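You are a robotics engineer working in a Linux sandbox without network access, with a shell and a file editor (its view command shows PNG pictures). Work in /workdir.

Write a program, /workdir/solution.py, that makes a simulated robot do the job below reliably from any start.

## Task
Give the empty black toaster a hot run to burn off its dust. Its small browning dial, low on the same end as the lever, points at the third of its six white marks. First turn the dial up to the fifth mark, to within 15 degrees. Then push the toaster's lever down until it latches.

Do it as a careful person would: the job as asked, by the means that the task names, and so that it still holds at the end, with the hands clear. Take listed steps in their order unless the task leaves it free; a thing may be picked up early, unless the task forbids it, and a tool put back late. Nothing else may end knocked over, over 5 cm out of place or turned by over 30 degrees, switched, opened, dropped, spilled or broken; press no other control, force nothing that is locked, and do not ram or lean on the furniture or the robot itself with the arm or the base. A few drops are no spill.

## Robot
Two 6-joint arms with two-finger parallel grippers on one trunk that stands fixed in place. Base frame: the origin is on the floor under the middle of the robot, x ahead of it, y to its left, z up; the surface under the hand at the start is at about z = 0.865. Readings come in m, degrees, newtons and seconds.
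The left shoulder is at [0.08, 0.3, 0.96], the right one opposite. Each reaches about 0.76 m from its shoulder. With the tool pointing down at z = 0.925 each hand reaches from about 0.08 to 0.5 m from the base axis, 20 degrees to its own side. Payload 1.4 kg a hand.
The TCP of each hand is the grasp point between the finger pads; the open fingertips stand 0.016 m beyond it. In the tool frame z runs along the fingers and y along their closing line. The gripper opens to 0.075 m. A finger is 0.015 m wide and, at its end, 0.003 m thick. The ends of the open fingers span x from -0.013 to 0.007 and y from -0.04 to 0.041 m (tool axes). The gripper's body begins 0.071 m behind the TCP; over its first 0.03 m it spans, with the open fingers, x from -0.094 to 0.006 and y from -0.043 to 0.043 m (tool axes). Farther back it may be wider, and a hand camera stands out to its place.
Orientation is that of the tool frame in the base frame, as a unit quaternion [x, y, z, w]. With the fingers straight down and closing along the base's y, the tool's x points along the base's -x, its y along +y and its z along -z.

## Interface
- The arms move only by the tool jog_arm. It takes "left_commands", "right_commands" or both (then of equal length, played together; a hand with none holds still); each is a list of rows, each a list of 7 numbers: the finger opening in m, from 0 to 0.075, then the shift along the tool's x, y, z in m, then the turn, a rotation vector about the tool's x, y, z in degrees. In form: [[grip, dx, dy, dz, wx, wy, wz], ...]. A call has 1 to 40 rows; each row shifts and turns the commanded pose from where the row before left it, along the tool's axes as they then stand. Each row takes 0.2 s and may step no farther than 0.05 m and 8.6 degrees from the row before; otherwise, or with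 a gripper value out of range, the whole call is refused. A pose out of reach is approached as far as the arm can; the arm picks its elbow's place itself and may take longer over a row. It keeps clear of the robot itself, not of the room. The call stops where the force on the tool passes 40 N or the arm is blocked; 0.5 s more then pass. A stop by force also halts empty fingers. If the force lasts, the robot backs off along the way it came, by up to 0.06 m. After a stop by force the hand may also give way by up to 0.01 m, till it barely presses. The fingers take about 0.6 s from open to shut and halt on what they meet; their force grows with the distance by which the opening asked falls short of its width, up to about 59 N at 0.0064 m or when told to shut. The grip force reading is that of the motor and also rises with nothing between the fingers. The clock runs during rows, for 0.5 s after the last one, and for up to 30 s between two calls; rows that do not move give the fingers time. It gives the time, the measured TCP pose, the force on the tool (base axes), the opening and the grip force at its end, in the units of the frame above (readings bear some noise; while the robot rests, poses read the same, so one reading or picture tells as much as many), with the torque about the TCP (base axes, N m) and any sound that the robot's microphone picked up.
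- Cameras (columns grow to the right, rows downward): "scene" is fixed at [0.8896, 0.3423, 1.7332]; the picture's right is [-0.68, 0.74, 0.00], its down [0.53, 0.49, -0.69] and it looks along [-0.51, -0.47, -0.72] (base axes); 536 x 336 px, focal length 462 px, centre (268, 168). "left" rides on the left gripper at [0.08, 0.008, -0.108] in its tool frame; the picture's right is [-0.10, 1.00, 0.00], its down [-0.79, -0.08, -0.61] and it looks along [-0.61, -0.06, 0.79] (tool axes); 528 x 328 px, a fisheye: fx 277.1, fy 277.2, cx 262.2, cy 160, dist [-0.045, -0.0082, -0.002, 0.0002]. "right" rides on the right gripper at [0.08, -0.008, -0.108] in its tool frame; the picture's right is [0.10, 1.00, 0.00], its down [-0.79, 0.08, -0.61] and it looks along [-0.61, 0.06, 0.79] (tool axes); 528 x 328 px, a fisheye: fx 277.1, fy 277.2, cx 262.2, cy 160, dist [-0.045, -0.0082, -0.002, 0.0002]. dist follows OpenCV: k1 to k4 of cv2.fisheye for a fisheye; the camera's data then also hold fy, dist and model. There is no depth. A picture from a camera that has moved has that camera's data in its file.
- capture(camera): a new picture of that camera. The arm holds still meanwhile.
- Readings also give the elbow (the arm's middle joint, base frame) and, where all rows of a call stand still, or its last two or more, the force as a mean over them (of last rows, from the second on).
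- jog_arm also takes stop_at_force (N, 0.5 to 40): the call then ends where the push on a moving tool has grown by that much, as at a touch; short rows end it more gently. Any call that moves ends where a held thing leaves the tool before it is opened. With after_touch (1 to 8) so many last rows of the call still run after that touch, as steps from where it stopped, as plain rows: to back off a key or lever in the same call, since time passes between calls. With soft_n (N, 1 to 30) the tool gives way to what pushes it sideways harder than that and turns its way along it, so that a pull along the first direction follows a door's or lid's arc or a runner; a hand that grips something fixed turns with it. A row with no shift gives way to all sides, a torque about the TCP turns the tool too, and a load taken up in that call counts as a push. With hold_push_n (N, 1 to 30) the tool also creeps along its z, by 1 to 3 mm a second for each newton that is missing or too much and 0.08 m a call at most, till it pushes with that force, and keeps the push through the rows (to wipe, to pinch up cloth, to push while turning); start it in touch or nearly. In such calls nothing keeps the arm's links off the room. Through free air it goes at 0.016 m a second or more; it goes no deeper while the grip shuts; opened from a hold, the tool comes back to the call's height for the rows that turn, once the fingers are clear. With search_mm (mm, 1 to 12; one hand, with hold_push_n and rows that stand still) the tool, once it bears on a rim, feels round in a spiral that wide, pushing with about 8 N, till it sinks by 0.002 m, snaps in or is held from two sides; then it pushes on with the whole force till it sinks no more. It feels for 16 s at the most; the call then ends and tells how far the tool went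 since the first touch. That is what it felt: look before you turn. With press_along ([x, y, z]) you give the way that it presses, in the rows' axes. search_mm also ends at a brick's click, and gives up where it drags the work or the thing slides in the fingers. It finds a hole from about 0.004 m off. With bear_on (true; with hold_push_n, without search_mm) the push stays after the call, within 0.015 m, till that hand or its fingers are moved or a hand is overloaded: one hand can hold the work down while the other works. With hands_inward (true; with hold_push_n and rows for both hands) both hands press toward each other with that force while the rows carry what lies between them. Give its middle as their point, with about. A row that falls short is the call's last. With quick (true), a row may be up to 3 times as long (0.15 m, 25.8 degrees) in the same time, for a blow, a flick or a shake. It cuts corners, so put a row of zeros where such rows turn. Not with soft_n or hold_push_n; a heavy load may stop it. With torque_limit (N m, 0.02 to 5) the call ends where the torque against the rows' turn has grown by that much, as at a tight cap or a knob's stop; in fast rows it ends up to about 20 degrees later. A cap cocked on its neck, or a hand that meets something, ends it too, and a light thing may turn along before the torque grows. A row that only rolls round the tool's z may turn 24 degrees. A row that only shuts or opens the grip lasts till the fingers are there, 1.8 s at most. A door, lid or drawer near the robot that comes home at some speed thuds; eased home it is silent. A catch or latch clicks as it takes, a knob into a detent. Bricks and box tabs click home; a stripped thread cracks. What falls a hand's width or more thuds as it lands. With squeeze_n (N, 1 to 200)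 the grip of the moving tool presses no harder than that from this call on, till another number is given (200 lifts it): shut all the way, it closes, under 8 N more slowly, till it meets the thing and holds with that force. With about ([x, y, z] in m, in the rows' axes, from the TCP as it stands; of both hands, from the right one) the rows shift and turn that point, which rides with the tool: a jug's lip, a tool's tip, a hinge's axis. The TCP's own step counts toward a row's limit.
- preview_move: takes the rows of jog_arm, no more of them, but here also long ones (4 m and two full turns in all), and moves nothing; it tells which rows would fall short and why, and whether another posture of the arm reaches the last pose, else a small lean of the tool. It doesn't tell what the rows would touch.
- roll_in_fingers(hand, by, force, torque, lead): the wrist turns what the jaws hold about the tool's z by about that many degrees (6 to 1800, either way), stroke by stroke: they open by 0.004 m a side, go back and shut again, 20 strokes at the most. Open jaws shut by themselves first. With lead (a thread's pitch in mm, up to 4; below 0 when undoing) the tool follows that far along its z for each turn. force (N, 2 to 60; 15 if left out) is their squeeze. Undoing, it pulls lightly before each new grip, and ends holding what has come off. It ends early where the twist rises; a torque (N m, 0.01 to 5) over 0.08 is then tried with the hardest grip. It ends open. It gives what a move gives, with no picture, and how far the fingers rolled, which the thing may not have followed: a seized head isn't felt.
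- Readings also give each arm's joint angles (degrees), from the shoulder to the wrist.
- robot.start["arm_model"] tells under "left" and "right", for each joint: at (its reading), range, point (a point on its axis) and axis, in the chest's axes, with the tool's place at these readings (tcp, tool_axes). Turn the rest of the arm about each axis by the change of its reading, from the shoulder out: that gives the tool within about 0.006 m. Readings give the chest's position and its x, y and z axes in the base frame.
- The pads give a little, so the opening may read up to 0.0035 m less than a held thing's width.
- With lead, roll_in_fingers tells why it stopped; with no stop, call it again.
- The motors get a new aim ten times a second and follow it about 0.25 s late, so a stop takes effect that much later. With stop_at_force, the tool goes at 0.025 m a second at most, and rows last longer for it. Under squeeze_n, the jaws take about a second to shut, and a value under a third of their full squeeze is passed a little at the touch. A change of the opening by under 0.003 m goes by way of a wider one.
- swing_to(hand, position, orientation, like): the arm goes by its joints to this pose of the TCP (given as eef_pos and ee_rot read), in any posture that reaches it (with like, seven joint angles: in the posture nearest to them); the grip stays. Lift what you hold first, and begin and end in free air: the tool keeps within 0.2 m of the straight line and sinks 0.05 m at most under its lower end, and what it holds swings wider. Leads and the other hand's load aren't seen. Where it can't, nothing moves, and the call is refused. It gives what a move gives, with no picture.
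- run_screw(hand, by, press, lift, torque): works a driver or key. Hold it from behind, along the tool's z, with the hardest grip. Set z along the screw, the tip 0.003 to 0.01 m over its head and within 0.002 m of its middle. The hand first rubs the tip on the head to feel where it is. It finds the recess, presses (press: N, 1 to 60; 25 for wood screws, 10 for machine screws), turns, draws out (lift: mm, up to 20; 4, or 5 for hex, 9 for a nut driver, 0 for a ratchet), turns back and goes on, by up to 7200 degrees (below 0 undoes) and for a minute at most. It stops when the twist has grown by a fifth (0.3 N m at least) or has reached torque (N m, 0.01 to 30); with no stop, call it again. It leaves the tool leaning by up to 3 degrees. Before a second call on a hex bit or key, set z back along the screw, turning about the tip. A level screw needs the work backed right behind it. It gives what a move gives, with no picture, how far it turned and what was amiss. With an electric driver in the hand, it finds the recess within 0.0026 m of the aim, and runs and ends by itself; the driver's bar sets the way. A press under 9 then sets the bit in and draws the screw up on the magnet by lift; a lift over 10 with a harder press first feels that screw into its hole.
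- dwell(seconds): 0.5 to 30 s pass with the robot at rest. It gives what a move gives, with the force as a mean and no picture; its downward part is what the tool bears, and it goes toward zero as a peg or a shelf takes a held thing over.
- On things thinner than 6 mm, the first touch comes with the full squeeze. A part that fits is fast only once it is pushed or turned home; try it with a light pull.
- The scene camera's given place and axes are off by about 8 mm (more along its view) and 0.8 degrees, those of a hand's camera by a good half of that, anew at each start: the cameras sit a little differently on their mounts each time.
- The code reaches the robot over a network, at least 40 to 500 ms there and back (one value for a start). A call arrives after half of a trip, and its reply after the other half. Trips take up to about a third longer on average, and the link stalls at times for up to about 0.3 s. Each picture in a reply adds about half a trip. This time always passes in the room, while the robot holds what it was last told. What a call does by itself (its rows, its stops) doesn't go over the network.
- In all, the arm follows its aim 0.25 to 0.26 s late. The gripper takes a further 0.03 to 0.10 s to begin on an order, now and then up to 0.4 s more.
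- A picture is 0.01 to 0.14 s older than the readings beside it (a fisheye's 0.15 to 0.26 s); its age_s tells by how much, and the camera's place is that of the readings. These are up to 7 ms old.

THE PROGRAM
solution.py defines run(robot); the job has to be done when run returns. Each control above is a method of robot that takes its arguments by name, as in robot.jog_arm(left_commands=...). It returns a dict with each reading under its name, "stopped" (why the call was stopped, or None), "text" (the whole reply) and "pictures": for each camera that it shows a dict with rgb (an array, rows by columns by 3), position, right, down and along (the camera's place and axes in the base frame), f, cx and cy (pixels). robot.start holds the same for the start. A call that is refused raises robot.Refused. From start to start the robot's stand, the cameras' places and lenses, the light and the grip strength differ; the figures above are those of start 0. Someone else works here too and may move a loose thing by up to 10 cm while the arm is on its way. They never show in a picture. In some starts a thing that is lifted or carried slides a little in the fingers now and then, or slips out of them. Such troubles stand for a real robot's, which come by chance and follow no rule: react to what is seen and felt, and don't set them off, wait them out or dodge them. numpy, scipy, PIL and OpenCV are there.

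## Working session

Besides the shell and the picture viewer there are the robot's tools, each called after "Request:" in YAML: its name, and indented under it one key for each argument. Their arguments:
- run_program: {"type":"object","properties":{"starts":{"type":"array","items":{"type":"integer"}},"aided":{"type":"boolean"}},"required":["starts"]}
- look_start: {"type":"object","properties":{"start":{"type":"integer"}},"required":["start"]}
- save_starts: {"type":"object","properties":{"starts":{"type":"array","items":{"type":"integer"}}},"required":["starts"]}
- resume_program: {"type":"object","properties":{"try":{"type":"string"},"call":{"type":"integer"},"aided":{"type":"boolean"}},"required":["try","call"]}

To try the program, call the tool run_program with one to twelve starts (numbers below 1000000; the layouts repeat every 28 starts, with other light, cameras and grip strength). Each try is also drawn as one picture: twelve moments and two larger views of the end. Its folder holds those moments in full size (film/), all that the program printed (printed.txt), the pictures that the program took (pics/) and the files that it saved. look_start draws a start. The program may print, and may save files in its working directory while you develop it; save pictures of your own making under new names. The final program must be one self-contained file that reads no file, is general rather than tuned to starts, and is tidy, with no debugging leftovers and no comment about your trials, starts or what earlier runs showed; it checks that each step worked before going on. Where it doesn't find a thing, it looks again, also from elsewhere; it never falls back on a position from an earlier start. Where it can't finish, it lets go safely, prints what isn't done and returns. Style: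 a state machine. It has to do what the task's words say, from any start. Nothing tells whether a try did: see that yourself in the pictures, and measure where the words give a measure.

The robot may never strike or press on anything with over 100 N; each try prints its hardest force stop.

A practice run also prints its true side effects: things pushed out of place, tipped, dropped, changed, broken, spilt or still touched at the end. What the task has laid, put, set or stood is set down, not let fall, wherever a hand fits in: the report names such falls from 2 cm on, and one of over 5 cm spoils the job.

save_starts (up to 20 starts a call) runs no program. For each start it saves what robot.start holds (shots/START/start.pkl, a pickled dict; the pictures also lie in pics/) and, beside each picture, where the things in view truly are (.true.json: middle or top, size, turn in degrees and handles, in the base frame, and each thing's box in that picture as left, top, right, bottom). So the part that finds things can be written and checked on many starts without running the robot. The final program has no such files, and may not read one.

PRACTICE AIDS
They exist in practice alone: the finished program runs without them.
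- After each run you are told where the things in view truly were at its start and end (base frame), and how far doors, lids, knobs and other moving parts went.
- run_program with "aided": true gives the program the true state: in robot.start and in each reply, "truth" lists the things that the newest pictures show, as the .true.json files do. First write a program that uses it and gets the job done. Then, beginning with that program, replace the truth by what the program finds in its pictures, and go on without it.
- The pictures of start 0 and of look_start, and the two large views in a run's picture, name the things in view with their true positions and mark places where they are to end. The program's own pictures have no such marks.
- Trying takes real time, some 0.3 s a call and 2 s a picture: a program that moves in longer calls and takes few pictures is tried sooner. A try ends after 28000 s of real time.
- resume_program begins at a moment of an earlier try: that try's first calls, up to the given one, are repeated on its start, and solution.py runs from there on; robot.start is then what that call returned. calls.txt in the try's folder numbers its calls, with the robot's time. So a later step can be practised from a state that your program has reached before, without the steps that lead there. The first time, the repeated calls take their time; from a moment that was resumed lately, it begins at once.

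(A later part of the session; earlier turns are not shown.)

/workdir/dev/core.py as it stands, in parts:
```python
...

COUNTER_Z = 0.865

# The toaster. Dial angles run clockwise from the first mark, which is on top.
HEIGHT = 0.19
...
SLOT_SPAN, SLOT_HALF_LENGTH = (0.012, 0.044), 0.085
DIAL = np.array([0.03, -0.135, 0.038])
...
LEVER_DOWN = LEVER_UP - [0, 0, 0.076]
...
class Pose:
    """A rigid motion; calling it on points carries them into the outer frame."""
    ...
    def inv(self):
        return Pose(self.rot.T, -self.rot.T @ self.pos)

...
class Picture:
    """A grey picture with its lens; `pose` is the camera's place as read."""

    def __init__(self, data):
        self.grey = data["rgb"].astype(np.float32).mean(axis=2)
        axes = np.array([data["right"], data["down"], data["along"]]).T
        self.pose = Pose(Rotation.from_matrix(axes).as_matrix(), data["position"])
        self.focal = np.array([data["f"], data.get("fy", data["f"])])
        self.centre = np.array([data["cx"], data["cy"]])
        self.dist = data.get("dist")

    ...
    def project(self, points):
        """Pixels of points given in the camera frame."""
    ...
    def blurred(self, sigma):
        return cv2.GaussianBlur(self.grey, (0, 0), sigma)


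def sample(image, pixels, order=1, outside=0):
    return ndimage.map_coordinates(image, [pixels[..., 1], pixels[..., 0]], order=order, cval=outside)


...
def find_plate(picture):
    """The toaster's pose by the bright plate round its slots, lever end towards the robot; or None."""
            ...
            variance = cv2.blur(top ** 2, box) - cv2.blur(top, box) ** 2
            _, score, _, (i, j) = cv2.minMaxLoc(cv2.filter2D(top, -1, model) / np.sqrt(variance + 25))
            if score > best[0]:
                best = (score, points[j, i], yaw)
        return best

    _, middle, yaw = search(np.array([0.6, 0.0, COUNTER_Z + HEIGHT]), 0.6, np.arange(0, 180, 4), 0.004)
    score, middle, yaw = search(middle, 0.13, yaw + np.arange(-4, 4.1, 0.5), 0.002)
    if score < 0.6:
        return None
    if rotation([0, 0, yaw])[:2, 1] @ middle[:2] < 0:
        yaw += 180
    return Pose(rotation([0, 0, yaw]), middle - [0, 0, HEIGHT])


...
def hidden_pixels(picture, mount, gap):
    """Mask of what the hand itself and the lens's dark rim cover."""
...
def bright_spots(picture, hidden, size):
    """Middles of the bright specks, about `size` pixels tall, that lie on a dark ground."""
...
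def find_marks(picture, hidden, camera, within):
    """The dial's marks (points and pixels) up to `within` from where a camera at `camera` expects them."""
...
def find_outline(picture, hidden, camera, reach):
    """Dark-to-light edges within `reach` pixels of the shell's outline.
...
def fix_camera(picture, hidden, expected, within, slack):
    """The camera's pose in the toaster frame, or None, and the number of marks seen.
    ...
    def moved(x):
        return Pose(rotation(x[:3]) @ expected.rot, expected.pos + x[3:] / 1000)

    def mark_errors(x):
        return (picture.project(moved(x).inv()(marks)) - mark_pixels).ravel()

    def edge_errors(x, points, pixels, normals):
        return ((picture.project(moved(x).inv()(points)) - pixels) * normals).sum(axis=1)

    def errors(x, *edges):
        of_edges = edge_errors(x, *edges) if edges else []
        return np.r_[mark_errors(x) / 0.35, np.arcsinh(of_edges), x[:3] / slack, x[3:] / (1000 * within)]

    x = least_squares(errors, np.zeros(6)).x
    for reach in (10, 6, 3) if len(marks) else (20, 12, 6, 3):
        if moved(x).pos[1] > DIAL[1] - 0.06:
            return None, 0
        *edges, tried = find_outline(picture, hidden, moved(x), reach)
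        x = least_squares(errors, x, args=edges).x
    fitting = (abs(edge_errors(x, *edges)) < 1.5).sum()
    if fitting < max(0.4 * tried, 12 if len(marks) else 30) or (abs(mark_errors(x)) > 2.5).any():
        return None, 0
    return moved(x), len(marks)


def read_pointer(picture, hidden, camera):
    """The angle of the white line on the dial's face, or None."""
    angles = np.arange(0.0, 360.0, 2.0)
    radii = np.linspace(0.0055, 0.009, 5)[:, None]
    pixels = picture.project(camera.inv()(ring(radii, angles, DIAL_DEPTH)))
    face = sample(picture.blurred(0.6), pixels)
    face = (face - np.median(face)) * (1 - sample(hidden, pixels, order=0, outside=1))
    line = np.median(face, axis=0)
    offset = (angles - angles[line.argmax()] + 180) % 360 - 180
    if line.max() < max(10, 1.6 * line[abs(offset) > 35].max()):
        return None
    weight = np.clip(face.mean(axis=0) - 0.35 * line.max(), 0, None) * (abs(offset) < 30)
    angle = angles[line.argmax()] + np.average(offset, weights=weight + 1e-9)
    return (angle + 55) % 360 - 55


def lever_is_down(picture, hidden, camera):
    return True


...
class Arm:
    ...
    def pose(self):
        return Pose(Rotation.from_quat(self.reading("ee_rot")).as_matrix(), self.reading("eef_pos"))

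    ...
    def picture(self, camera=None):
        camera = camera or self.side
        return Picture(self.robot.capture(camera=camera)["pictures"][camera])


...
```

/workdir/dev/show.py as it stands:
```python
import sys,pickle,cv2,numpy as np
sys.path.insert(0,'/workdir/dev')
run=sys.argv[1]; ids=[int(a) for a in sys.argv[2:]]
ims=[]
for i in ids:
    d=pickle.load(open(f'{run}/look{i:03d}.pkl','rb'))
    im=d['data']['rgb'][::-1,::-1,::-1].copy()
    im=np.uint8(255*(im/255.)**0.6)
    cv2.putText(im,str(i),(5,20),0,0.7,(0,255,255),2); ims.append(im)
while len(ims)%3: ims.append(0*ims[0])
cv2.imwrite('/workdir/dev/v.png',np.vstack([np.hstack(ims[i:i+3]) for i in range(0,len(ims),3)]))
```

```bash
cd /workdir; grep -v "^  jog" runs/008_start1/printed.txt | sed 's/tip-lever \[[^]]*\]//; s/(\[0.7.*//' | cut -c1-200 | head -70; for s in 2 3 4; do echo; grep -E "False|Setback" runs/008_start$s/printed.txt | cut -c1-150; done; python dev/show.py runs/008_start1 41 42; cp dev/v.png dev/v2.png
```

```text
== calibrate
== locate
== view
look 1 True tip-dial [  -7.4 -203.5  107.7]  pitch 34.7 roll 4.1 yaw -1.2 jump [ 10.6 -16.2  16.4] [3.  3.5 0.4] angle 99.6 [100.0, -0.0] 
look 2 True tip-dial [   0.8 -100.8   24.6]  pitch 35.6 roll 8.5 yaw 0.8 jump [ 7.  -3.  -7.1] [-0.5 -0.6 -0.2] angle 97.7 [100.0, -0.0] 
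== plan
== reach_dial
look 3 True tip-dial [  0.7 -40.1  -3.4]  pitch 32.5 roll 25.7 yaw -0.5 jump [ 3.1 -1.2 -3.5] [ 1.  -0.3  0.3] angle 99.8 [100.0, -0.0] 
look 4 True tip-dial [ -3.7 -17.9  -2.2]  pitch 31.7 roll 26.3 yaw -0.5 jump [-0.1 -0.1 -2. ] [ 0.2 -0.2  0.1] angle 101.2 [100.0, -0.0] 
look 5 True tip-dial [-1.9 -5.8 -4.9]  pitch 32.9 roll 26.4 yaw 0.2 jump [ 0.3 -0.7 -1.3] [-0.   0.2 -0.3] angle 99.9 [100.0, -0.0] 
== grip_dial
== turn_dial
== release_dial
look 6 True tip-dial [  2.1 -45.8   1.1]  pitch 33.6 roll 59.7 yaw 1.9 jump [ 3.6 -2.8  4.6] [-0.5 -0.4 -0. ] angle 132.4 [133.5, -0.0] 
== plan
== reach_dial
look 7 True tip-dial [ -2.6 -39.1  -5.2]  pitch 33.4 roll 27.0 yaw -0.2 jump [-0.9  3.9 -1.9] [0.  0.5 0.1] angle 132.6 [133.5, -0.0] 
look 8 True tip-dial [ -3.8 -19.1  11.6]  pitch 31.6 roll 26.3 yaw -0.8 jump [-0.8  0.4 -1.2] [ 0.1 -0.1  0.1] angle 133.3 [133.5, -0.0] 
look 9 True tip-dial [ -3.8 -20.1  -1.5]  pitch 32.5 roll 25.9 yaw -0.2 jump [-2.1 -1.3  0.6] [ 0.1 -0.1 -0.1] angle 133.4 [133.5, -0.0] 
look 10 True tip-dial [-3.6 -8.  -8. ]  pitch 32.9 roll 25.6 yaw 0.3 jump [-0.2 -0.8 -1.8] [ 0.1 -0.1 -0.1] angle 133.3 [133.5, -0.0] 
== grip_dial
== turn_dial
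== release_dial
look 11 True tip-dial [ -2.  -49.8  -1.1]  pitch 34.1 roll 58.5 yaw 2.0 jump [ 3.7 -2.9  4.9] [-0.6 -0.5 -0.1] angle 164.9 [166.0, -0.0] 
== plan
== reach_dial
look 12 True tip-dial [ -1.5 -36.2  -4.2]  pitch 32.6 roll 27.2 yaw -0.4 jump [-0.4  4.5 -2.3] [0.5 0.8 0.1] angle 165.7 [166.0, -0.0] 
look 13 True tip-dial [ -3.  -19.1  10.3]  pitch 32.0 roll 26.3 yaw -0.5 jump [-0.8  0.6 -1.2] [-0.1 -0.1  0.1] angle 164.6 [166.0, -0.0] 
look 14 True tip-dial [ -2.7 -20.2  -2.6]  pitch 32.9 roll 25.8 yaw 0.1 jump [-0.1 -0.4 -0.1] [ 0.2 -0.  -0. ] angle 165.7 [166.0, -0.0] 
look 15 False tip-dial [-3.8 -5.5 -5.4]  pitch 32.6 roll 25.9 yaw -0.2 jump [0. 0. 0.] [0. 0. 0.] angle None [166.0, -0.0] 
Setback: the fingers did not get round the dial.
== back_off
== locate
== view
look 16 True tip-dial [  -2.7 -201.3   96.9]  pitch 35.3 roll 3.9 yaw 0.4 jump [ 12.5 -14.9  16.2] [ 2.8  3.5 -0.1] angle 166.1 [166.0, -0.0] 
look 17 True tip-dial [  -6.6 -100.1   39.3]  pitch 36.0 roll 8.9 yaw -0.2 jump [ 3.  -1.6 -5. ] [-1.1 -0.4  0.2] angle 164.8 [166.0, -0.0] 
== plan
== reach_dial
look 18 True tip-dial [ -0.6 -40.4  -1.3]  pitch 31.1 roll 25.6 yaw -1.4 jump [ 3.9 -2.9 -3.5] [ 1.7 -0.7  0.3] angle 165.7 [166.0, -0.0] 
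look 19 True tip-dial [ -1.6 -18.8  -5.2]  pitch 32.1 roll 26.0 yaw -0.3 jump [ 0.2  0.2 -2.6] [ 0.2 -0.1 -0.2] angle 165.0 [166.0, -0.0] 
look 20 True tip-dial [-2.7 -6.2 -5.7]  pitch 33.2 roll 26.1 yaw 0.7 jump [ 0.  -1.3 -1.2] [-0.2 -0.1 -0.4] angle 165.5 [166.0, -0.0] 
== grip_dial
== turn_dial
== release_dial
look 21 True tip-dial [  1.6 -44.1   0.2]  pitch 34.6 roll 43.3 yaw 1.5 jump [4.  1.2 3.4] [-0.   0.1  0.3] angle 181.7 [182.6, -0.0] 
== plan
== reach_dial
look 22 True tip-dial [ -2.7 -40.2  -2.3]  pitch 32.9 roll 26.8 yaw 0.2 jump [-1.1  0.9 -0.7] [-0.2  0.2  0. ] angle 182.0 [182.6, -0.0] 
look 23 True tip-dial [ -6.4 -19.8   7. ]  pitch 32.2 roll 26.3 yaw -0.8 jump [-2.  -0.6 -1.4] [-0.1 -0.1  0.3] angle 181.5 [182.6, -0.0] 
look 24 True tip-dial [ -5.5 -19.9   1.5]  pitch 32.4 roll 25.9 yaw -0.5 jump [-1.4 -0.2 -0.4] [ 0.3 -0.1  0.1] angle 182.0 [182.6, -0.0] 
look 25 True tip-dial [ 0.1 -9.  -8.4]  pitch 33.0 roll 25.7 yaw 0.8 jump [ 0.5 -1.6 -0.9] [-0.1  0.  -0.5] angle 182.0 [182.6, -0.0] 
look 26 True tip-dial [-0.9 -3.4 -5.8]  pitch 32.7 roll 26.4 yaw -0.3 jump [ 0.7  1.1 -0.2] [0.4 0.3 0.3] angle 182.2 [182.6, -0.0] 
== grip_dial
== turn_dial
== release_dial
look 27 True tip-dial [  1.7 -42.9  -1. ]  pitch 34.0 roll 43.7 yaw 1.0 jump [ 2.5 -0.2  4.1] [-0.3 -0.4 -0.1] angle 199.1 [199.8, -0.0] 
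== plan
== reach_lever
look 28 True tip-dial [-22.7 -80.1  47.7]  pitch 28.7 roll 1.9 yaw -0.6 jump [-3.   5.1  0.7] [-0.7  1.2  0.7] angle 198.5 [199.8, -0.0] 
look 29 True tip-dial [-32.5 -56.  144.7]  pitch 17.6 roll -0.7 yaw -0.6 jump [-3.5  4.5  0.9] [-0.9 -0.3  0.4] angle None [199.8, -0.0] 
look 30 True tip-dial [-33.6 -19.2 167.2]  pitch 14.2 roll 0.5 yaw -0.2 jump [-2.4 -0.7 -0.9] [-0.2 -0.1  0.4] angle None [199.8, -0.0] 
look 31 True tip-dial [-29.9 -16.  152.6]  pitch 15.5 roll -0.1 yaw -0.2 jump [ 0.7 -0.7 -0.5] [ 0.  -0.1  0.2] angle None [199.8, -0.0] 
== press_lever
look 32 True tip-dial [-29.9 -16.1 135.7]  pitch 15.7 roll -0.2 yaw -0.2 jump [ 0.2 -0.9 -0.7] [ 0.2 -0.   0.1] angle None [199.8, -0.0] 
look 33 True tip-dial [-30.8 -14.4 130.7]  pitch 14.5 roll 0.4 yaw 0.1 jump [ 0.  -0.4  0.3] [ 0.2 -0.1 -0.2] angle None [199.8, 0.0013] 
look 34 True tip-dial [-29.3 -14.3 119. ]  pitch 14.3 roll 0.6 yaw -0.1 jump [ 0.8 -1.1 -1.2] [0.6 0.1 0.3] angle None [199.9, 0.0118] 
look 35 True tip-dial [-28.5 -14.1 105.7]  pitch 14.8 roll 0.4 yaw -0.1 jump [ 0.8 -0.7 -0.9] [ 0.4 -0.  -0.1] angle None [199.9, 0.0241] 
look 36 True tip-dial [-29.2 -14.6  95.1]  pitch 15.1 roll 0.4 yaw 0.7 jump [-0.5 -0.5 -0.1] [ 0.4 -0.1 -0.6] angle None [199.9, 0.0344] 
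look 37 True tip-dial [-30.4 -14.3  86.7]  pitch 15.3 roll 0.4 yaw 0.9 jump [ 0.  -0.1  0.8] [-0.1  0.  -0.5] angle None [199.9, 0.0434] 
look 38 True tip-dial [-30.1 -15.4  75.1]  pitch 15.3 roll 0.3 yaw 0.2 jump [ 0.1 -1.2  0.9] [-0.1 -0.  -0. ] angle None [199.9, 0.0558] 


look 30 False tip-dial [-27.8 -68.7  91.7] tip-lever [  2.2 -53.7 -38.3] pitch 15.8 roll 0.6 yaw -2.0 jump [0. 0. 0.] [0. 0. 0.] angle None [200.1, 0.
```

View /workdir/dev/v2.png

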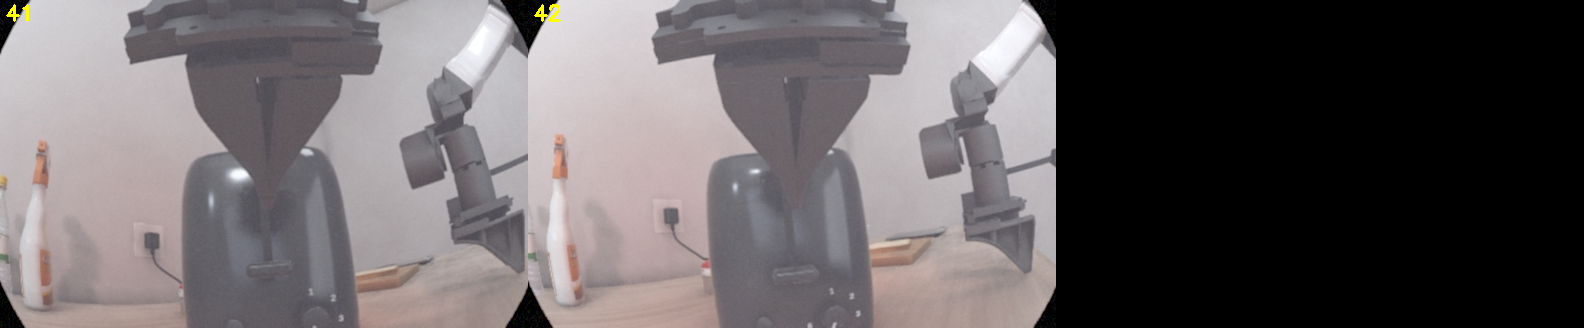

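```bash
cd /workdir; cat > dev/dbg.py <<'E'
import sys,pickle,cv2,numpy as np
sys.path.insert(0,'/workdir/dev')
import core as C
def load(run,i):
    d=pickle.load(open(f'{run}/look{i:03d}.pkl','rb'))
    pic=C.Picture(d['data']); mount=C.Pose(*d['mount']); hid=C.hidden_pixels(pic,mount,d['gap'])
    return d,pic,mount,hid
def draw(run,i,zoom=2):
    d,pic,mount,hid=load(run,i)
    exp=C.Pose(*d['before'])@mount
    k=d['args'][1]; within=k.get('within',0.03); slack=k.get('slack',1.5)
    size=max(C.MARK_SIZE*pic.focal[0]/np.linalg.norm(C.DIAL-exp.pos),4.5)
    sp=C.bright_spots(pic,hid,size); m,mp=C.find_marks(pic,hid,exp,within)
    cam,n=C.fix_camera(pic,hid,exp,within,slack)
    print(run,i,'spots',len(sp),'marks',len(m),'fix',cam is not None)
    im=np.uint8(255*(d['data']['rgb'][...,::-1]/255.)**0.6); im[hid>0]=im[hid>0]*0.8
    im=cv2.resize(im,None,fx=zoom,fy=zoom,interpolation=cv2.INTER_CUBIC)
    P=lambda p:tuple(np.int32((p+.5)*zoom))
    for p in sp: cv2.circle(im,P(p),9,(255,0,0),1)
    for p in mp: cv2.circle(im,P(p),12,(0,255,0),1)
    c=cam or exp
    for p in pic.project(c.inv()(C.MARKS)): cv2.circle(im,P(p),1,(0,0,255),-1)
    pts,px,nr,tried=C.find_outline(pic,hid,c,3 if cam else 10)
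    for p in px: cv2.circle(im,P(p),1,(0,255,255),-1)
    for p in pic.project(c.inv()(pts)): cv2.circle(im,P(p),1,(255,0,255),-1)
    print('   edges',len(px),'of',tried)
    return im[::-1,::-1]
if __name__=='__main__':
    ims=[draw(sys.argv[1],int(a)) for a in sys.argv[2:]]
    cv2.imwrite('/workdir/dev/v.png',np.vstack(ims))
E
python dev/dbg.py runs/008_start1 15 20
```

```text
runs/008_start1 15 spots 12 marks 6 fix False
   edges 84 of 106
runs/008_start1 20 spots 13 marks 5 fix True
   edges 92 of 111
```

View /workdir/dev/v.png

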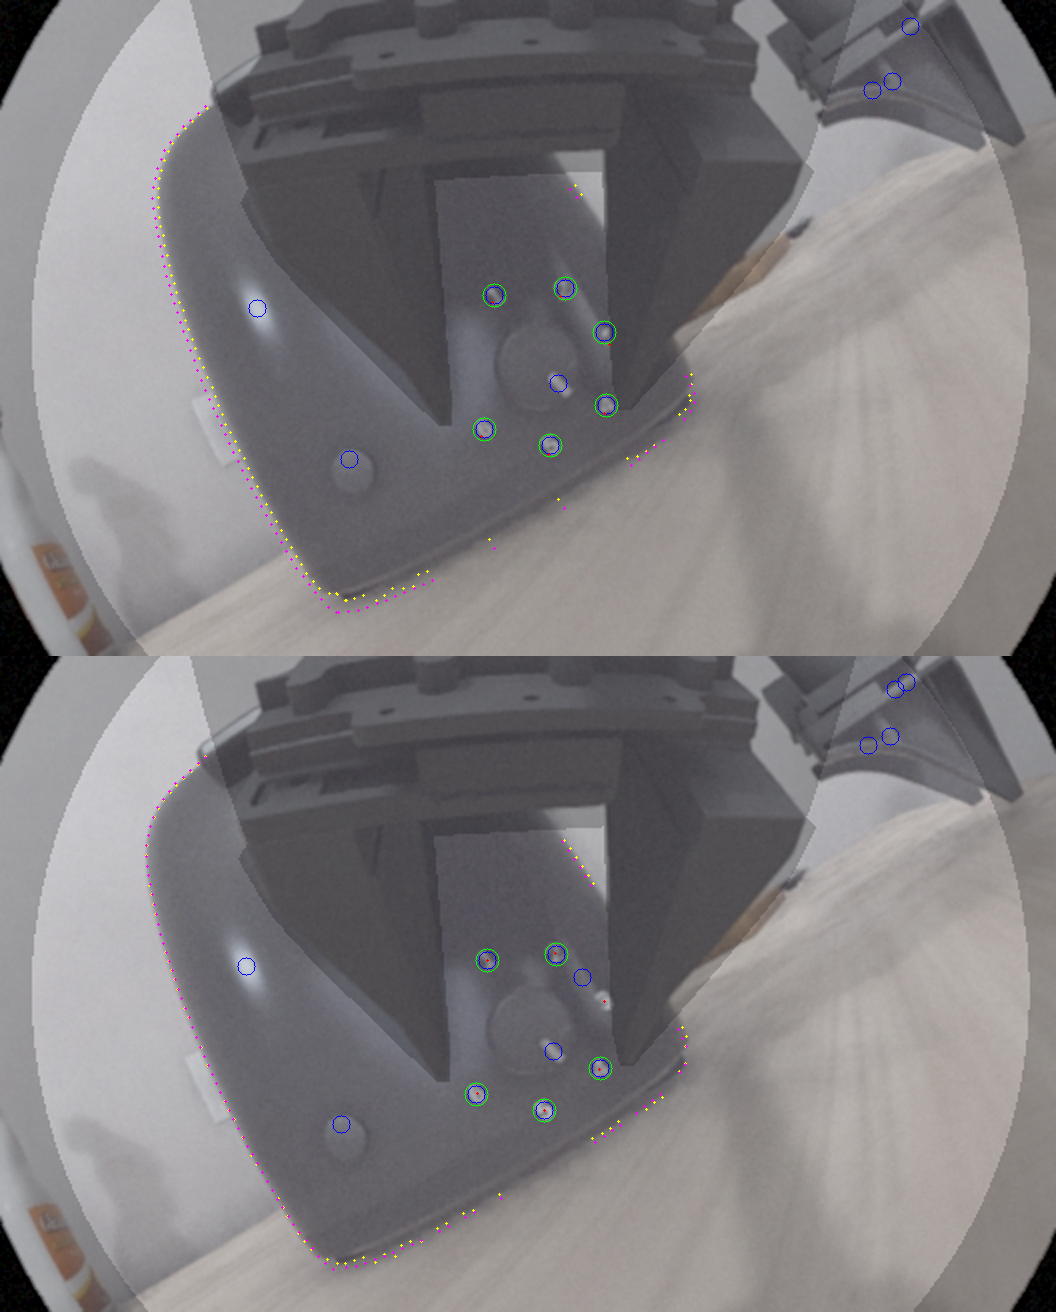

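```bash
cd /workdir; python - <<'E'
s=open('dev/core.py').read()
old=s[s.index('    def errors(x, *edges):'):s.index('def read_pointer')]
new='''    def errors(x, *edges):
        of_edges = edge_errors(x, *edges) if edges else []
        return np.r_[3 * np.arcsinh(mark_errors(x).ravel()), np.arcsinh(of_edges),
                     x[:3] / slack, x[3:] / (1000 * within)]

    x = least_squares(lambda x: np.r_[3 * mark_errors(x).ravel(), errors(x)[-6:]], np.zeros(6)).x
    for reach in (10, 6, 3) if len(marks) else (20, 12, 6, 3):
        if moved(x).pos[1] > DIAL[1] - 0.06:
            return None, 0
        *edges, tried = find_outline(picture, hidden, moved(x), reach)
        x = least_squares(errors, x, args=edges).x
    good_edges = (abs(edge_errors(x, *edges)) < 1.5).sum()
    good_marks = (np.linalg.norm(mark_errors(x), axis=1) < 2.5).sum()
    if DEBUG: print('  fit', good_edges, tried, np.linalg.norm(mark_errors(x), axis=1).round(1), x.round(1))
    if good_edges < max(0.4 * tried, 12 if len(marks) else 30) or (len(marks) and good_marks < 4):
        return None, 0
    return moved(x), good_marks


'''
s=s.replace(old,new).replace("return (picture.project(moved(x).inv()(marks)) - mark_pixels).ravel()","return picture.project(moved(x).inv()(marks)) - mark_pixels")
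s=s.replace("COUNTER_Z = 0.865\n","COUNTER_Z = 0.865\nDEBUG = False\n")
open('dev/core.py','w').write(s)
E
cat > dev/t2.py <<'E'
import sys,glob,pickle,numpy as np
sys.path.insert(0,'/workdir/dev')
import core as C, dbg
np.set_printoptions(precision=1,suppress=True,linewidth=200)
C.DEBUG=True
for run in sys.argv[1:]:
    for f in sorted(glob.glob(run+'/look*.pkl')):
        i=int(f[-7:-4]); d,pic,mount,hid=dbg.load(run,i)
        k=d['args'][1]; print(i,d['state'],d['ok'],end='')
        cam,n=C.fix_camera(pic,hid,C.Pose(*d['before'])@mount,k.get('within',.03),k.get('slack',1.5))
        if cam is None: print('      FAIL')
        elif d['ok']:
            dd=((cam@mount.inv())(C.TIP)-C.Pose(*d['after'])(C.TIP))*1000
            if abs(dd).max()>0.7: print('      diff',dd)
E
python dev/t2.py runs/008_start1
```

```text
1 view True  fit 67 82 [0.1 0.4 0.3 0.2 0.2 0.3] [  3.    3.5   0.4  12.4 -16.9   9. ]
2 view True  fit 56 76 [0.2 0.2 0.5 0.4 0.3 0.2] [-0.6 -0.6 -0.2  6.3 -2.8 -5.7]
3 reach_dial True  fit 75 101 [0.4 0.7 0.4 0.2 0.2 0.3] [ 1.  -0.3  0.3  3.8 -1.3 -5.9]
4 reach_dial True  fit 80 106 [0.4 1.1 0.2 0.2 0.6] [ 0.2 -0.1  0.1  0.2 -0.1 -2.6]
5 reach_dial True  fit 73 111 [1.2 0.1 0.5 0.3 0.2 0.5] [-0.   0.2 -0.3 -0.3 -0.5 -1.2]
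6 release_dial True  fit 84 108 [0.3 0.2 0.5 0.3 0.2 0.2] [-0.5 -0.4 -0.   3.4 -2.7  5.8]
7 reach_dial True  fit 75 99 [0.3 0.5 0.4 0.3 0.2 0.3] [ 0.1  0.5  0.1 -0.6  3.9 -2. ]
8 reach_dial True  fit 82 111 [0.6 0.3 0.3 0.  0.5] [ 0.2 -0.1  0.1 -0.5  0.4 -1.6]
9 reach_dial True  fit 78 104 [0.7 0.8 0.2 0.1 0.4] [ 0.1 -0.1 -0.1 -2.4 -1.3  0.3]
10 reach_dial True  fit 74 107 [1.  0.4 0.5 0.3 0.1 0.6] [ 0.  -0.2 -0.2 -0.7 -0.9 -1.9]
11 release_dial True  fit 83 110 [0.3 0.1 0.4 0.4 0.7 0.3] [-0.6 -0.5 -0.1  3.3 -2.8  6.3]
12 reach_dial True  fit 74 101 [0.4 0.5 0.4 0.3 0.2 0.3] [ 0.5  0.8  0.1 -0.1  4.4 -3.5]
13 reach_dial True  fit 77 111 [0.6 0.3 0.3 0.2 0.5] [-0.1 -0.1  0.1 -0.6  0.6 -0.9]
14 reach_dial True  fit 78 106 [0.5 0.7 0.3 0.1 0.1 0.4] [ 0.2 -0.   0.  -0.1 -0.5 -0.5]
15 reach_dial False  fit 70 108 [0.2 1.2 4.1 0.3 0.2 0.5] [ 0.3  0.1  0.4 -0.8 -0.8 -2.5]
16 view True  fit 68 79 [0.1 0.3 0.3 0.2 0.3 0.3] [  2.8   3.5  -0.   13.3 -15.6   9.6]
17 view True  fit 61 78 [0.2 0.2 0.3 0.2 0.3 0.3] [-1.  -0.4  0.2  3.4 -1.4 -2.5]
18 reach_dial True  fit 78 99 [0.3 0.5 0.4 0.2 0.4 0.3] [ 1.7 -0.7  0.3  4.6 -3.  -8. ]
19 reach_dial True  fit 84 107 [0.4 0.8 0.3 0.5 0.3 0.6] [ 0.2 -0.1 -0.2 -0.3  0.2 -3.1]
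20 reach_dial True  fit 73 111 [0.3 0.4 0.7 0.1 0.5] [-0.3 -0.1 -0.5 -1.1 -1.2 -0.6]
21 release_dial True  fit 80 109 [0.5 0.9 0.4 0.3 0.1 0.2] [-0.1  0.1  0.3  4.8  1.2  3.6]
22 reach_dial True  fit 74 99 [0.3 0.2 0.5 0.3 0.4 0.2] [-0.2  0.2  0.  -1.   1.  -0.3]
23 reach_dial True  fit 79 108 [0.3 0.2 0.5 0.  0.2] [-0.1 -0.1  0.3 -1.4 -0.6 -1.2]
24 reach_dial True  fit 79 106 [0.6 0.6 0.1 0.1 0.3] [ 0.3 -0.1  0.1 -1.1 -0.2 -1.1]
25 reach_dial True  fit 77 110 [0.3 1.9 0.5 0.7 0.2 0.5] [ 0.1  0.1 -0.4 -0.4 -1.1 -1.2]
26 reach_dial True  fit 75 114 [0.8 0.3 0.2 0.2 0.2 0.7] [ 0.4  0.3  0.3  1.5  1.  -1.2]
27 release_dial True  fit 80 108 [0.3 0.3 0.3 0.3 0.3 0.2] [-0.3 -0.4 -0.1  2.1 -0.1  5. ]
28 reach_lever True  fit 58 84 [0.3 0.2 0.1 0.2 0.4 0.1] [-0.7  1.2  0.7 -1.5  5.   2.5]
29 reach_lever True  fit 67 71 [] [-0.9 -0.3  0.4 -2.4  4.   3. ]
30 reach_lever True  fit 66 71 [] [-0.2 -0.1  0.4 -1.5 -0.9 -0.4]
31 reach_lever True  fit 72 77 [] [ 0.  -0.1  0.2  1.3 -0.7 -0.6]
32 press_lever True  fit 74 77 [] [ 0.2 -0.   0.1  0.3 -0.8 -1.3]
33 press_lever True  fit 71 78 [] [ 0.2 -0.1 -0.2 -0.4 -0.3 -0.2]
34 press_lever True  fit 74 77 [] [ 0.6  0.1  0.3  1.4 -0.6 -2.7]
35 press_lever True  fit 77 80 [] [ 0.4 -0.  -0.1  0.6 -0.3 -2. ]
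36 press_lever True  fit 80 82 [] [ 0.4 -0.1 -0.6 -2.  -0.1 -1.1]
37 press_lever True  fit 83 85 [] [-0.1  0.  -0.5 -1.1 -0.1  1.1]
38 press_lever True  fit 84 86 [] [-0.1 -0.  -0.   0.1 -1.2  1.1]
39 press_lever True  fit 84 86 [0.8 0.1 0.4 0.4 0.1] [-0.3  0.2  0.6  3.  -1.5  0.9]
40 press_lever True  fit 86 88 [0.4 0.2 0.3 0.3 0.1] [ 0.1 -0.1  0.1  0.1 -0.3 -0.2]
41 confirm False  fit 75 76 [] [-0.8  0.3 -1.1 -4.3  3.1  4.5]
42 confirm False  fit 76 76 [] [-1.3  0.5 -0.4 -3.6  6.5  7.5]
```

```bash
cd /workdir; cat > dev/t3.py <<'E'
import sys,glob,pickle,numpy as np,cv2
sys.path.insert(0,'/workdir/dev')
import core as C, dbg
np.set_printoptions(precision=1,suppress=True,linewidth=200)
rows=[];sc=[]
for run in sys.argv[1:]:
    ims=[]
    fs=sorted(glob.glob(run+'/look*.pkl')); st=[pickle.load(open(f,'rb'))['state'] for f in fs]
    pick=[1,2,st.index('reach_lever')+1,len(fs)-1,len(fs)]
    for i in pick:
        d,pic,mount,hid=dbg.load(run,i); k=d['args'][1]
        cam,n=C.fix_camera(pic,hid,C.Pose(*d['before'])@mount,k.get('within',.03),k.get('slack',1.5))
        x,z=np.meshgrid(np.arange(-0.04,0.0401,0.0005),np.arange(0.19,0.05,-0.0005))
        px=pic.project(cam.inv()(np.dstack([x,np.full_like(x,-0.158),z])))
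        im=C.sample(pic.blurred(0.5),px); m=np.median(im)
        im=np.clip(100+(im-m)*4,0,255)*(1-0.5*C.sample(hid,px,0,1)); im[int((0.19-0.087)/0.0005),:12]=255; im[int((0.19-0.163)/0.0005),:12]=255
        ims.append(np.pad(im,2))
    rows.append(np.hstack(ims))
    for f in sorted(glob.glob(run+'/scene*.pkl'))[-1:]:
        d=pickle.load(open(f,'rb')); sc.append(d['data']['rgb'][...,::-1])
if len(rows)%2: rows.append(rows[0]*0)
cv2.imwrite('dev/v.png',np.uint8(np.vstack([np.hstack(rows[i:i+2]) for i in range(0,len(rows),2)])))
while len(sc)%2: sc.append(sc[0]*0)
cv2.imwrite('dev/v2.png',np.vstack([np.hstack(sc[i:i+2]) for i in range(0,len(sc),2)]))
E
python dev/t3.py runs/008_start*
```

```text
(no output)
```

View /workdir/dev/v.png

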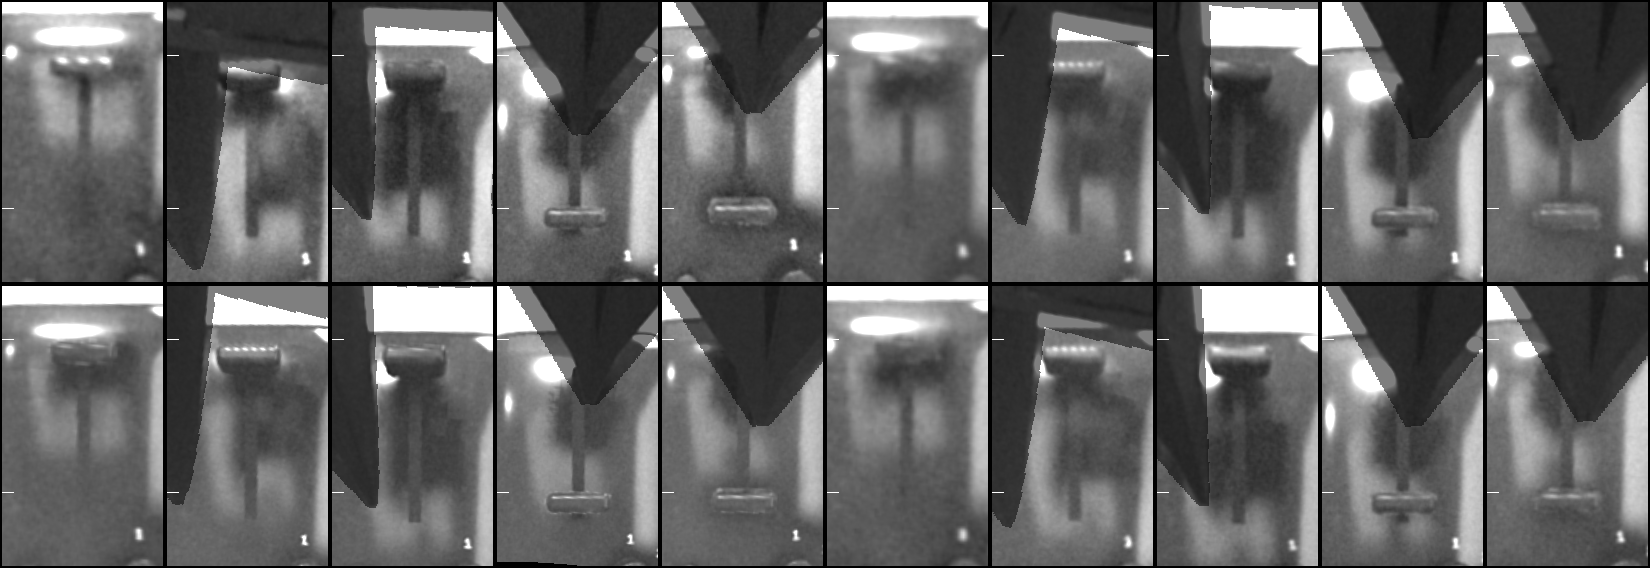

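View /workdir/dev/v2.png

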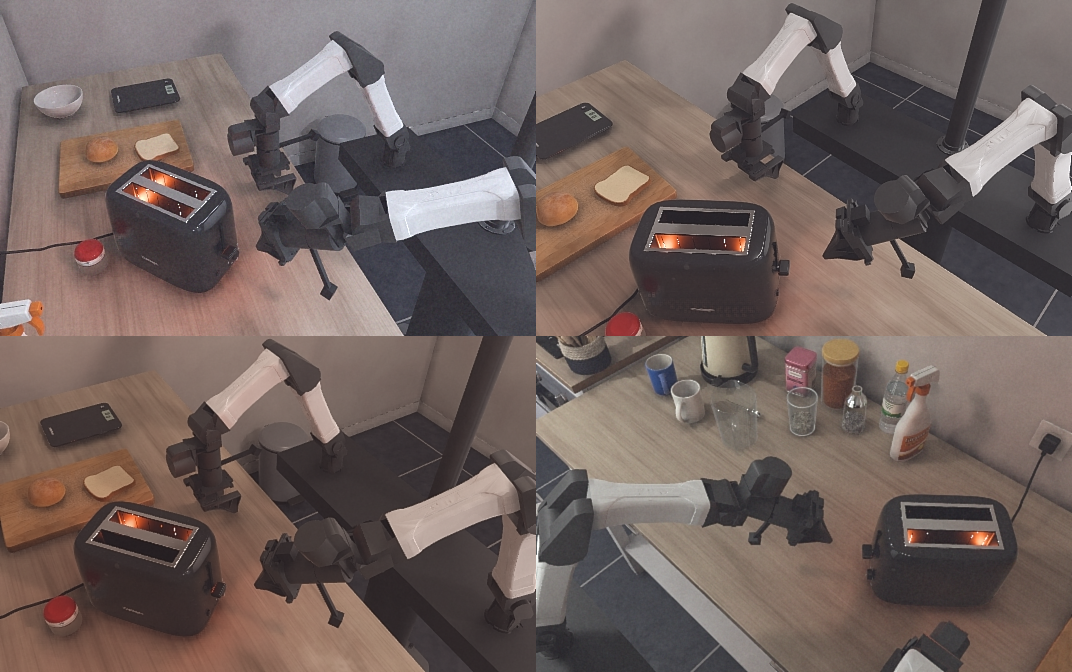

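```bash
cd /workdir; python - <<'E'
s=open('dev/core.py').read()
s=s.replace('''def lever_is_down(picture, hidden, camera):
    return True
''','''def paddle_contrast(picture, hidden, camera):
    """How strongly the paddle's level edges show at the foot of the lever's slot, on both sides of it."""
    x, z = np.meshgrid(np.arange(0.004, 0.013, 0.0005), np.arange(-0.022, 0.008, 0.0005))
    image, bands = picture.blurred(0.5), []
    for side in (-1, 1):
        pixels = picture.project(camera.inv()(LEVER_DOWN + np.dstack([side * x, np.full_like(x, -0.008), z])))
        if sample(hidden, pixels, order=0, outside=1).any():
            return np.nan
        profile = np.log(sample(image, pixels).mean(axis=1) + 1)
        bands.append(ndimage.gaussian_filter1d(profile, 1) - ndimage.gaussian_filter1d(profile, 4))
    return np.sqrt(max(np.mean(bands[0] * bands[1]), 0))
''')
open('dev/core.py','w').write(s)
E
cat > dev/t4.py <<'E'
import sys,glob,pickle,numpy as np,cv2
sys.path.insert(0,'/workdir/dev')
import core as C, dbg
np.set_printoptions(precision=1,suppress=True,linewidth=200)
for run in sys.argv[1:]:
    fs=sorted(glob.glob(run+'/look*.pkl')); out={}
    for f in fs:
        i=int(f[-7:-4]); d,pic,mount,hid=dbg.load(run,i); k=d['args'][1]
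        if d['state'] in('press_lever',): continue
        if d['ok']: cam=C.Pose(*d['after'])@mount
        else: cam,n=C.fix_camera(pic,hid,C.Pose(*d['before'])@mount,k.get('within',.03),k.get('slack',1.5))
        if cam is None: continue
        v=C.paddle_contrast(pic,hid,cam)
        if v==v: out.setdefault(d['state'],[]).append(round(1000*v))
    print(run,out)
E
python dev/t4.py runs/008_start*
```

```text
runs/008_start1 {'view': [2, 0, 0, 4], 'release_dial': [2], 'reach_lever': [10], 'confirm': [25, 35]}
runs/008_start2 {'view': [0, 3], 'release_dial': [1, 2, 1], 'reach_lever': [3], 'confirm': [15, 20]}
runs/008_start3 {'view': [1, 2], 'release_dial': [2, 0, 1], 'reach_lever': [1], 'confirm': [27, 32]}
runs/008_start4 {'view': [0, 2], 'release_dial': [2, 2, 0], 'reach_lever': [5], 'confirm': [24, 24]}
```

```bash
cd /workdir; python - <<'E'
s=open('dev/core.py').read()
s=s.replace('''def paddle_contrast(''','''def glowing_share(picture):
    """The share of the toaster's slots that glows red."""
    toaster = find_plate(picture)
    if toaster is None:
        return 0.0
    across = np.linspace(*SLOT_SPAN, 12)
    x, y = np.meshgrid(np.r_[-across, across], np.linspace(-SLOT_HALF_LENGTH, SLOT_HALF_LENGTH, 60))
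    pixels = picture.project((picture.pose.inv() @ toaster)(np.dstack([x, y, np.full_like(x, HEIGHT)])))
    red, blue = sample(picture.rgb[..., 0], pixels), sample(picture.rgb[..., 2], pixels)
    return np.mean(red > 1.5 * blue + 30)


def paddle_contrast(''')
s=s.replace('''        self.grey = data["rgb"].astype(np.float32).mean(axis=2)
''','''        self.rgb = data["rgb"].astype(np.float32)
        self.grey = self.rgb.mean(axis=2)
''').replace('"""A grey picture with its lens;','"""A picture with its lens;')
s=s.replace('''    if score < 0.6:
''','''    if DEBUG: print('   plate score %.2f' % score, end='')
    if score < 0.6:
''')
open('dev/core.py','w').write(s)
E
cat > dev/t5.py <<'E'
import sys,glob,pickle,numpy as np,cv2,time
sys.path.insert(0,'/workdir/dev')
import core as C
C.DEBUG=True
for run in sys.argv[1:]:
    for f in sorted(glob.glob(run+'/scene*.pkl')):
        d=pickle.load(open(f,'rb')); t=time.time()
        print(run,d['state'],'glow %.3f'%C.glowing_share(C.Picture(d['data'])),'%.1fs'%(time.time()-t))
E
python dev/t5.py runs/008_start*; python - <<'E'
import sys,pickle; sys.path.insert(0,'/workdir/dev')
import core as C
print([round(float(C.glowing_share(C.Picture(pickle.load(open(f'/workdir/shots/{i}/start.pkl','rb'))['pictures']['scene']))),3) for i in range(32)])
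E
```

```text
   plate score 0.91runs/008_start1 locate glow 0.000 0.7s
   plate score 0.91runs/008_start1 locate glow 0.000 0.6s
   plate score 0.51runs/008_start1 confirm glow 0.000 0.7s
   plate score 0.89runs/008_start2 locate glow 0.000 0.7s
   plate score 0.44runs/008_start2 confirm glow 0.000 0.7s
   plate score 0.93runs/008_start3 locate glow 0.000 0.7s
   plate score 0.65runs/008_start3 confirm glow 0.219 0.6s
   plate score 0.95runs/008_start4 locate glow 0.000 0.7s
   plate score 0.70runs/008_start4 confirm glow 0.169 0.7s
[0.0, 0.0, 0.0, 0.0, 0.0, 0.0, 0.0, 0.0, 0.0, 0.0, 0.0, 0.0, 0.0, 0.0, 0.0, 0.0, 0.0, 0.0, 0.0, 0.0, 0.0, 0.0, 0.0, 0.0, 0.0, 0.0, 0.0, 0.0, 0.0, 0.0, 0.0, 0.0]
```

```bash
cd /workdir; cat > dev/t6.py <<'E'
import sys,glob,pickle,numpy as np,cv2,time,io,contextlib,json
sys.path.insert(0,'/workdir/dev')
import core as C
from multiprocessing import Pool
C.DEBUG=True
datas=[pickle.load(open(f'/workdir/shots/{i}/start.pkl','rb'))['pictures']['scene'] for i in range(32)]
hot=[pickle.load(open(f,'rb')) for f in sorted(glob.glob('/workdir/runs/008*/scene*.pkl'))]; hot=[h['data'] for h in hot if h['state']=='confirm']
def one(a):
    mode,d=a; p=C.Picture(d); r,b=p.rgb[...,0],p.rgb[...,2]
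    if mode==1: p.grey=p.rgb.min(2)
    if mode==2: p.grey=np.clip(2*p.rgb.min(2)-p.rgb.max(2),0,None)
    if mode==3:
        glow=cv2.morphologyEx(np.uint8(r>1.5*b+30),cv2.MORPH_CLOSE,np.ones((5,5)))
        p.grey=np.where(glow,np.minimum(b,50),b)
    if mode==4: p.grey=np.minimum(p.rgb.min(2),150)
    f=io.StringIO()
    with contextlib.redirect_stdout(f): T=C.find_plate(p)
    return float(f.getvalue().split()[-1])
with Pool(4) as P:
    for mode in (1,2,3,4):
        c=P.map(one,[(mode,d) for d in datas]); h=P.map(one,[(mode,d) for d in hot]); print(mode,min(c),np.median(c),h)
E
OMP_NUM_THREADS=1 python dev/t6.py; nproc
```

```text
1 0.86 0.93 [0.73, 0.73, 0.82, 0.85]
2 0.87 0.93 [0.88, 0.82, 0.84, 0.9]
3 0.86 0.93 [0.83, 0.8, 0.88, 0.93]
4 0.88 0.94 [0.79, 0.77, 0.84, 0.87]
2
```

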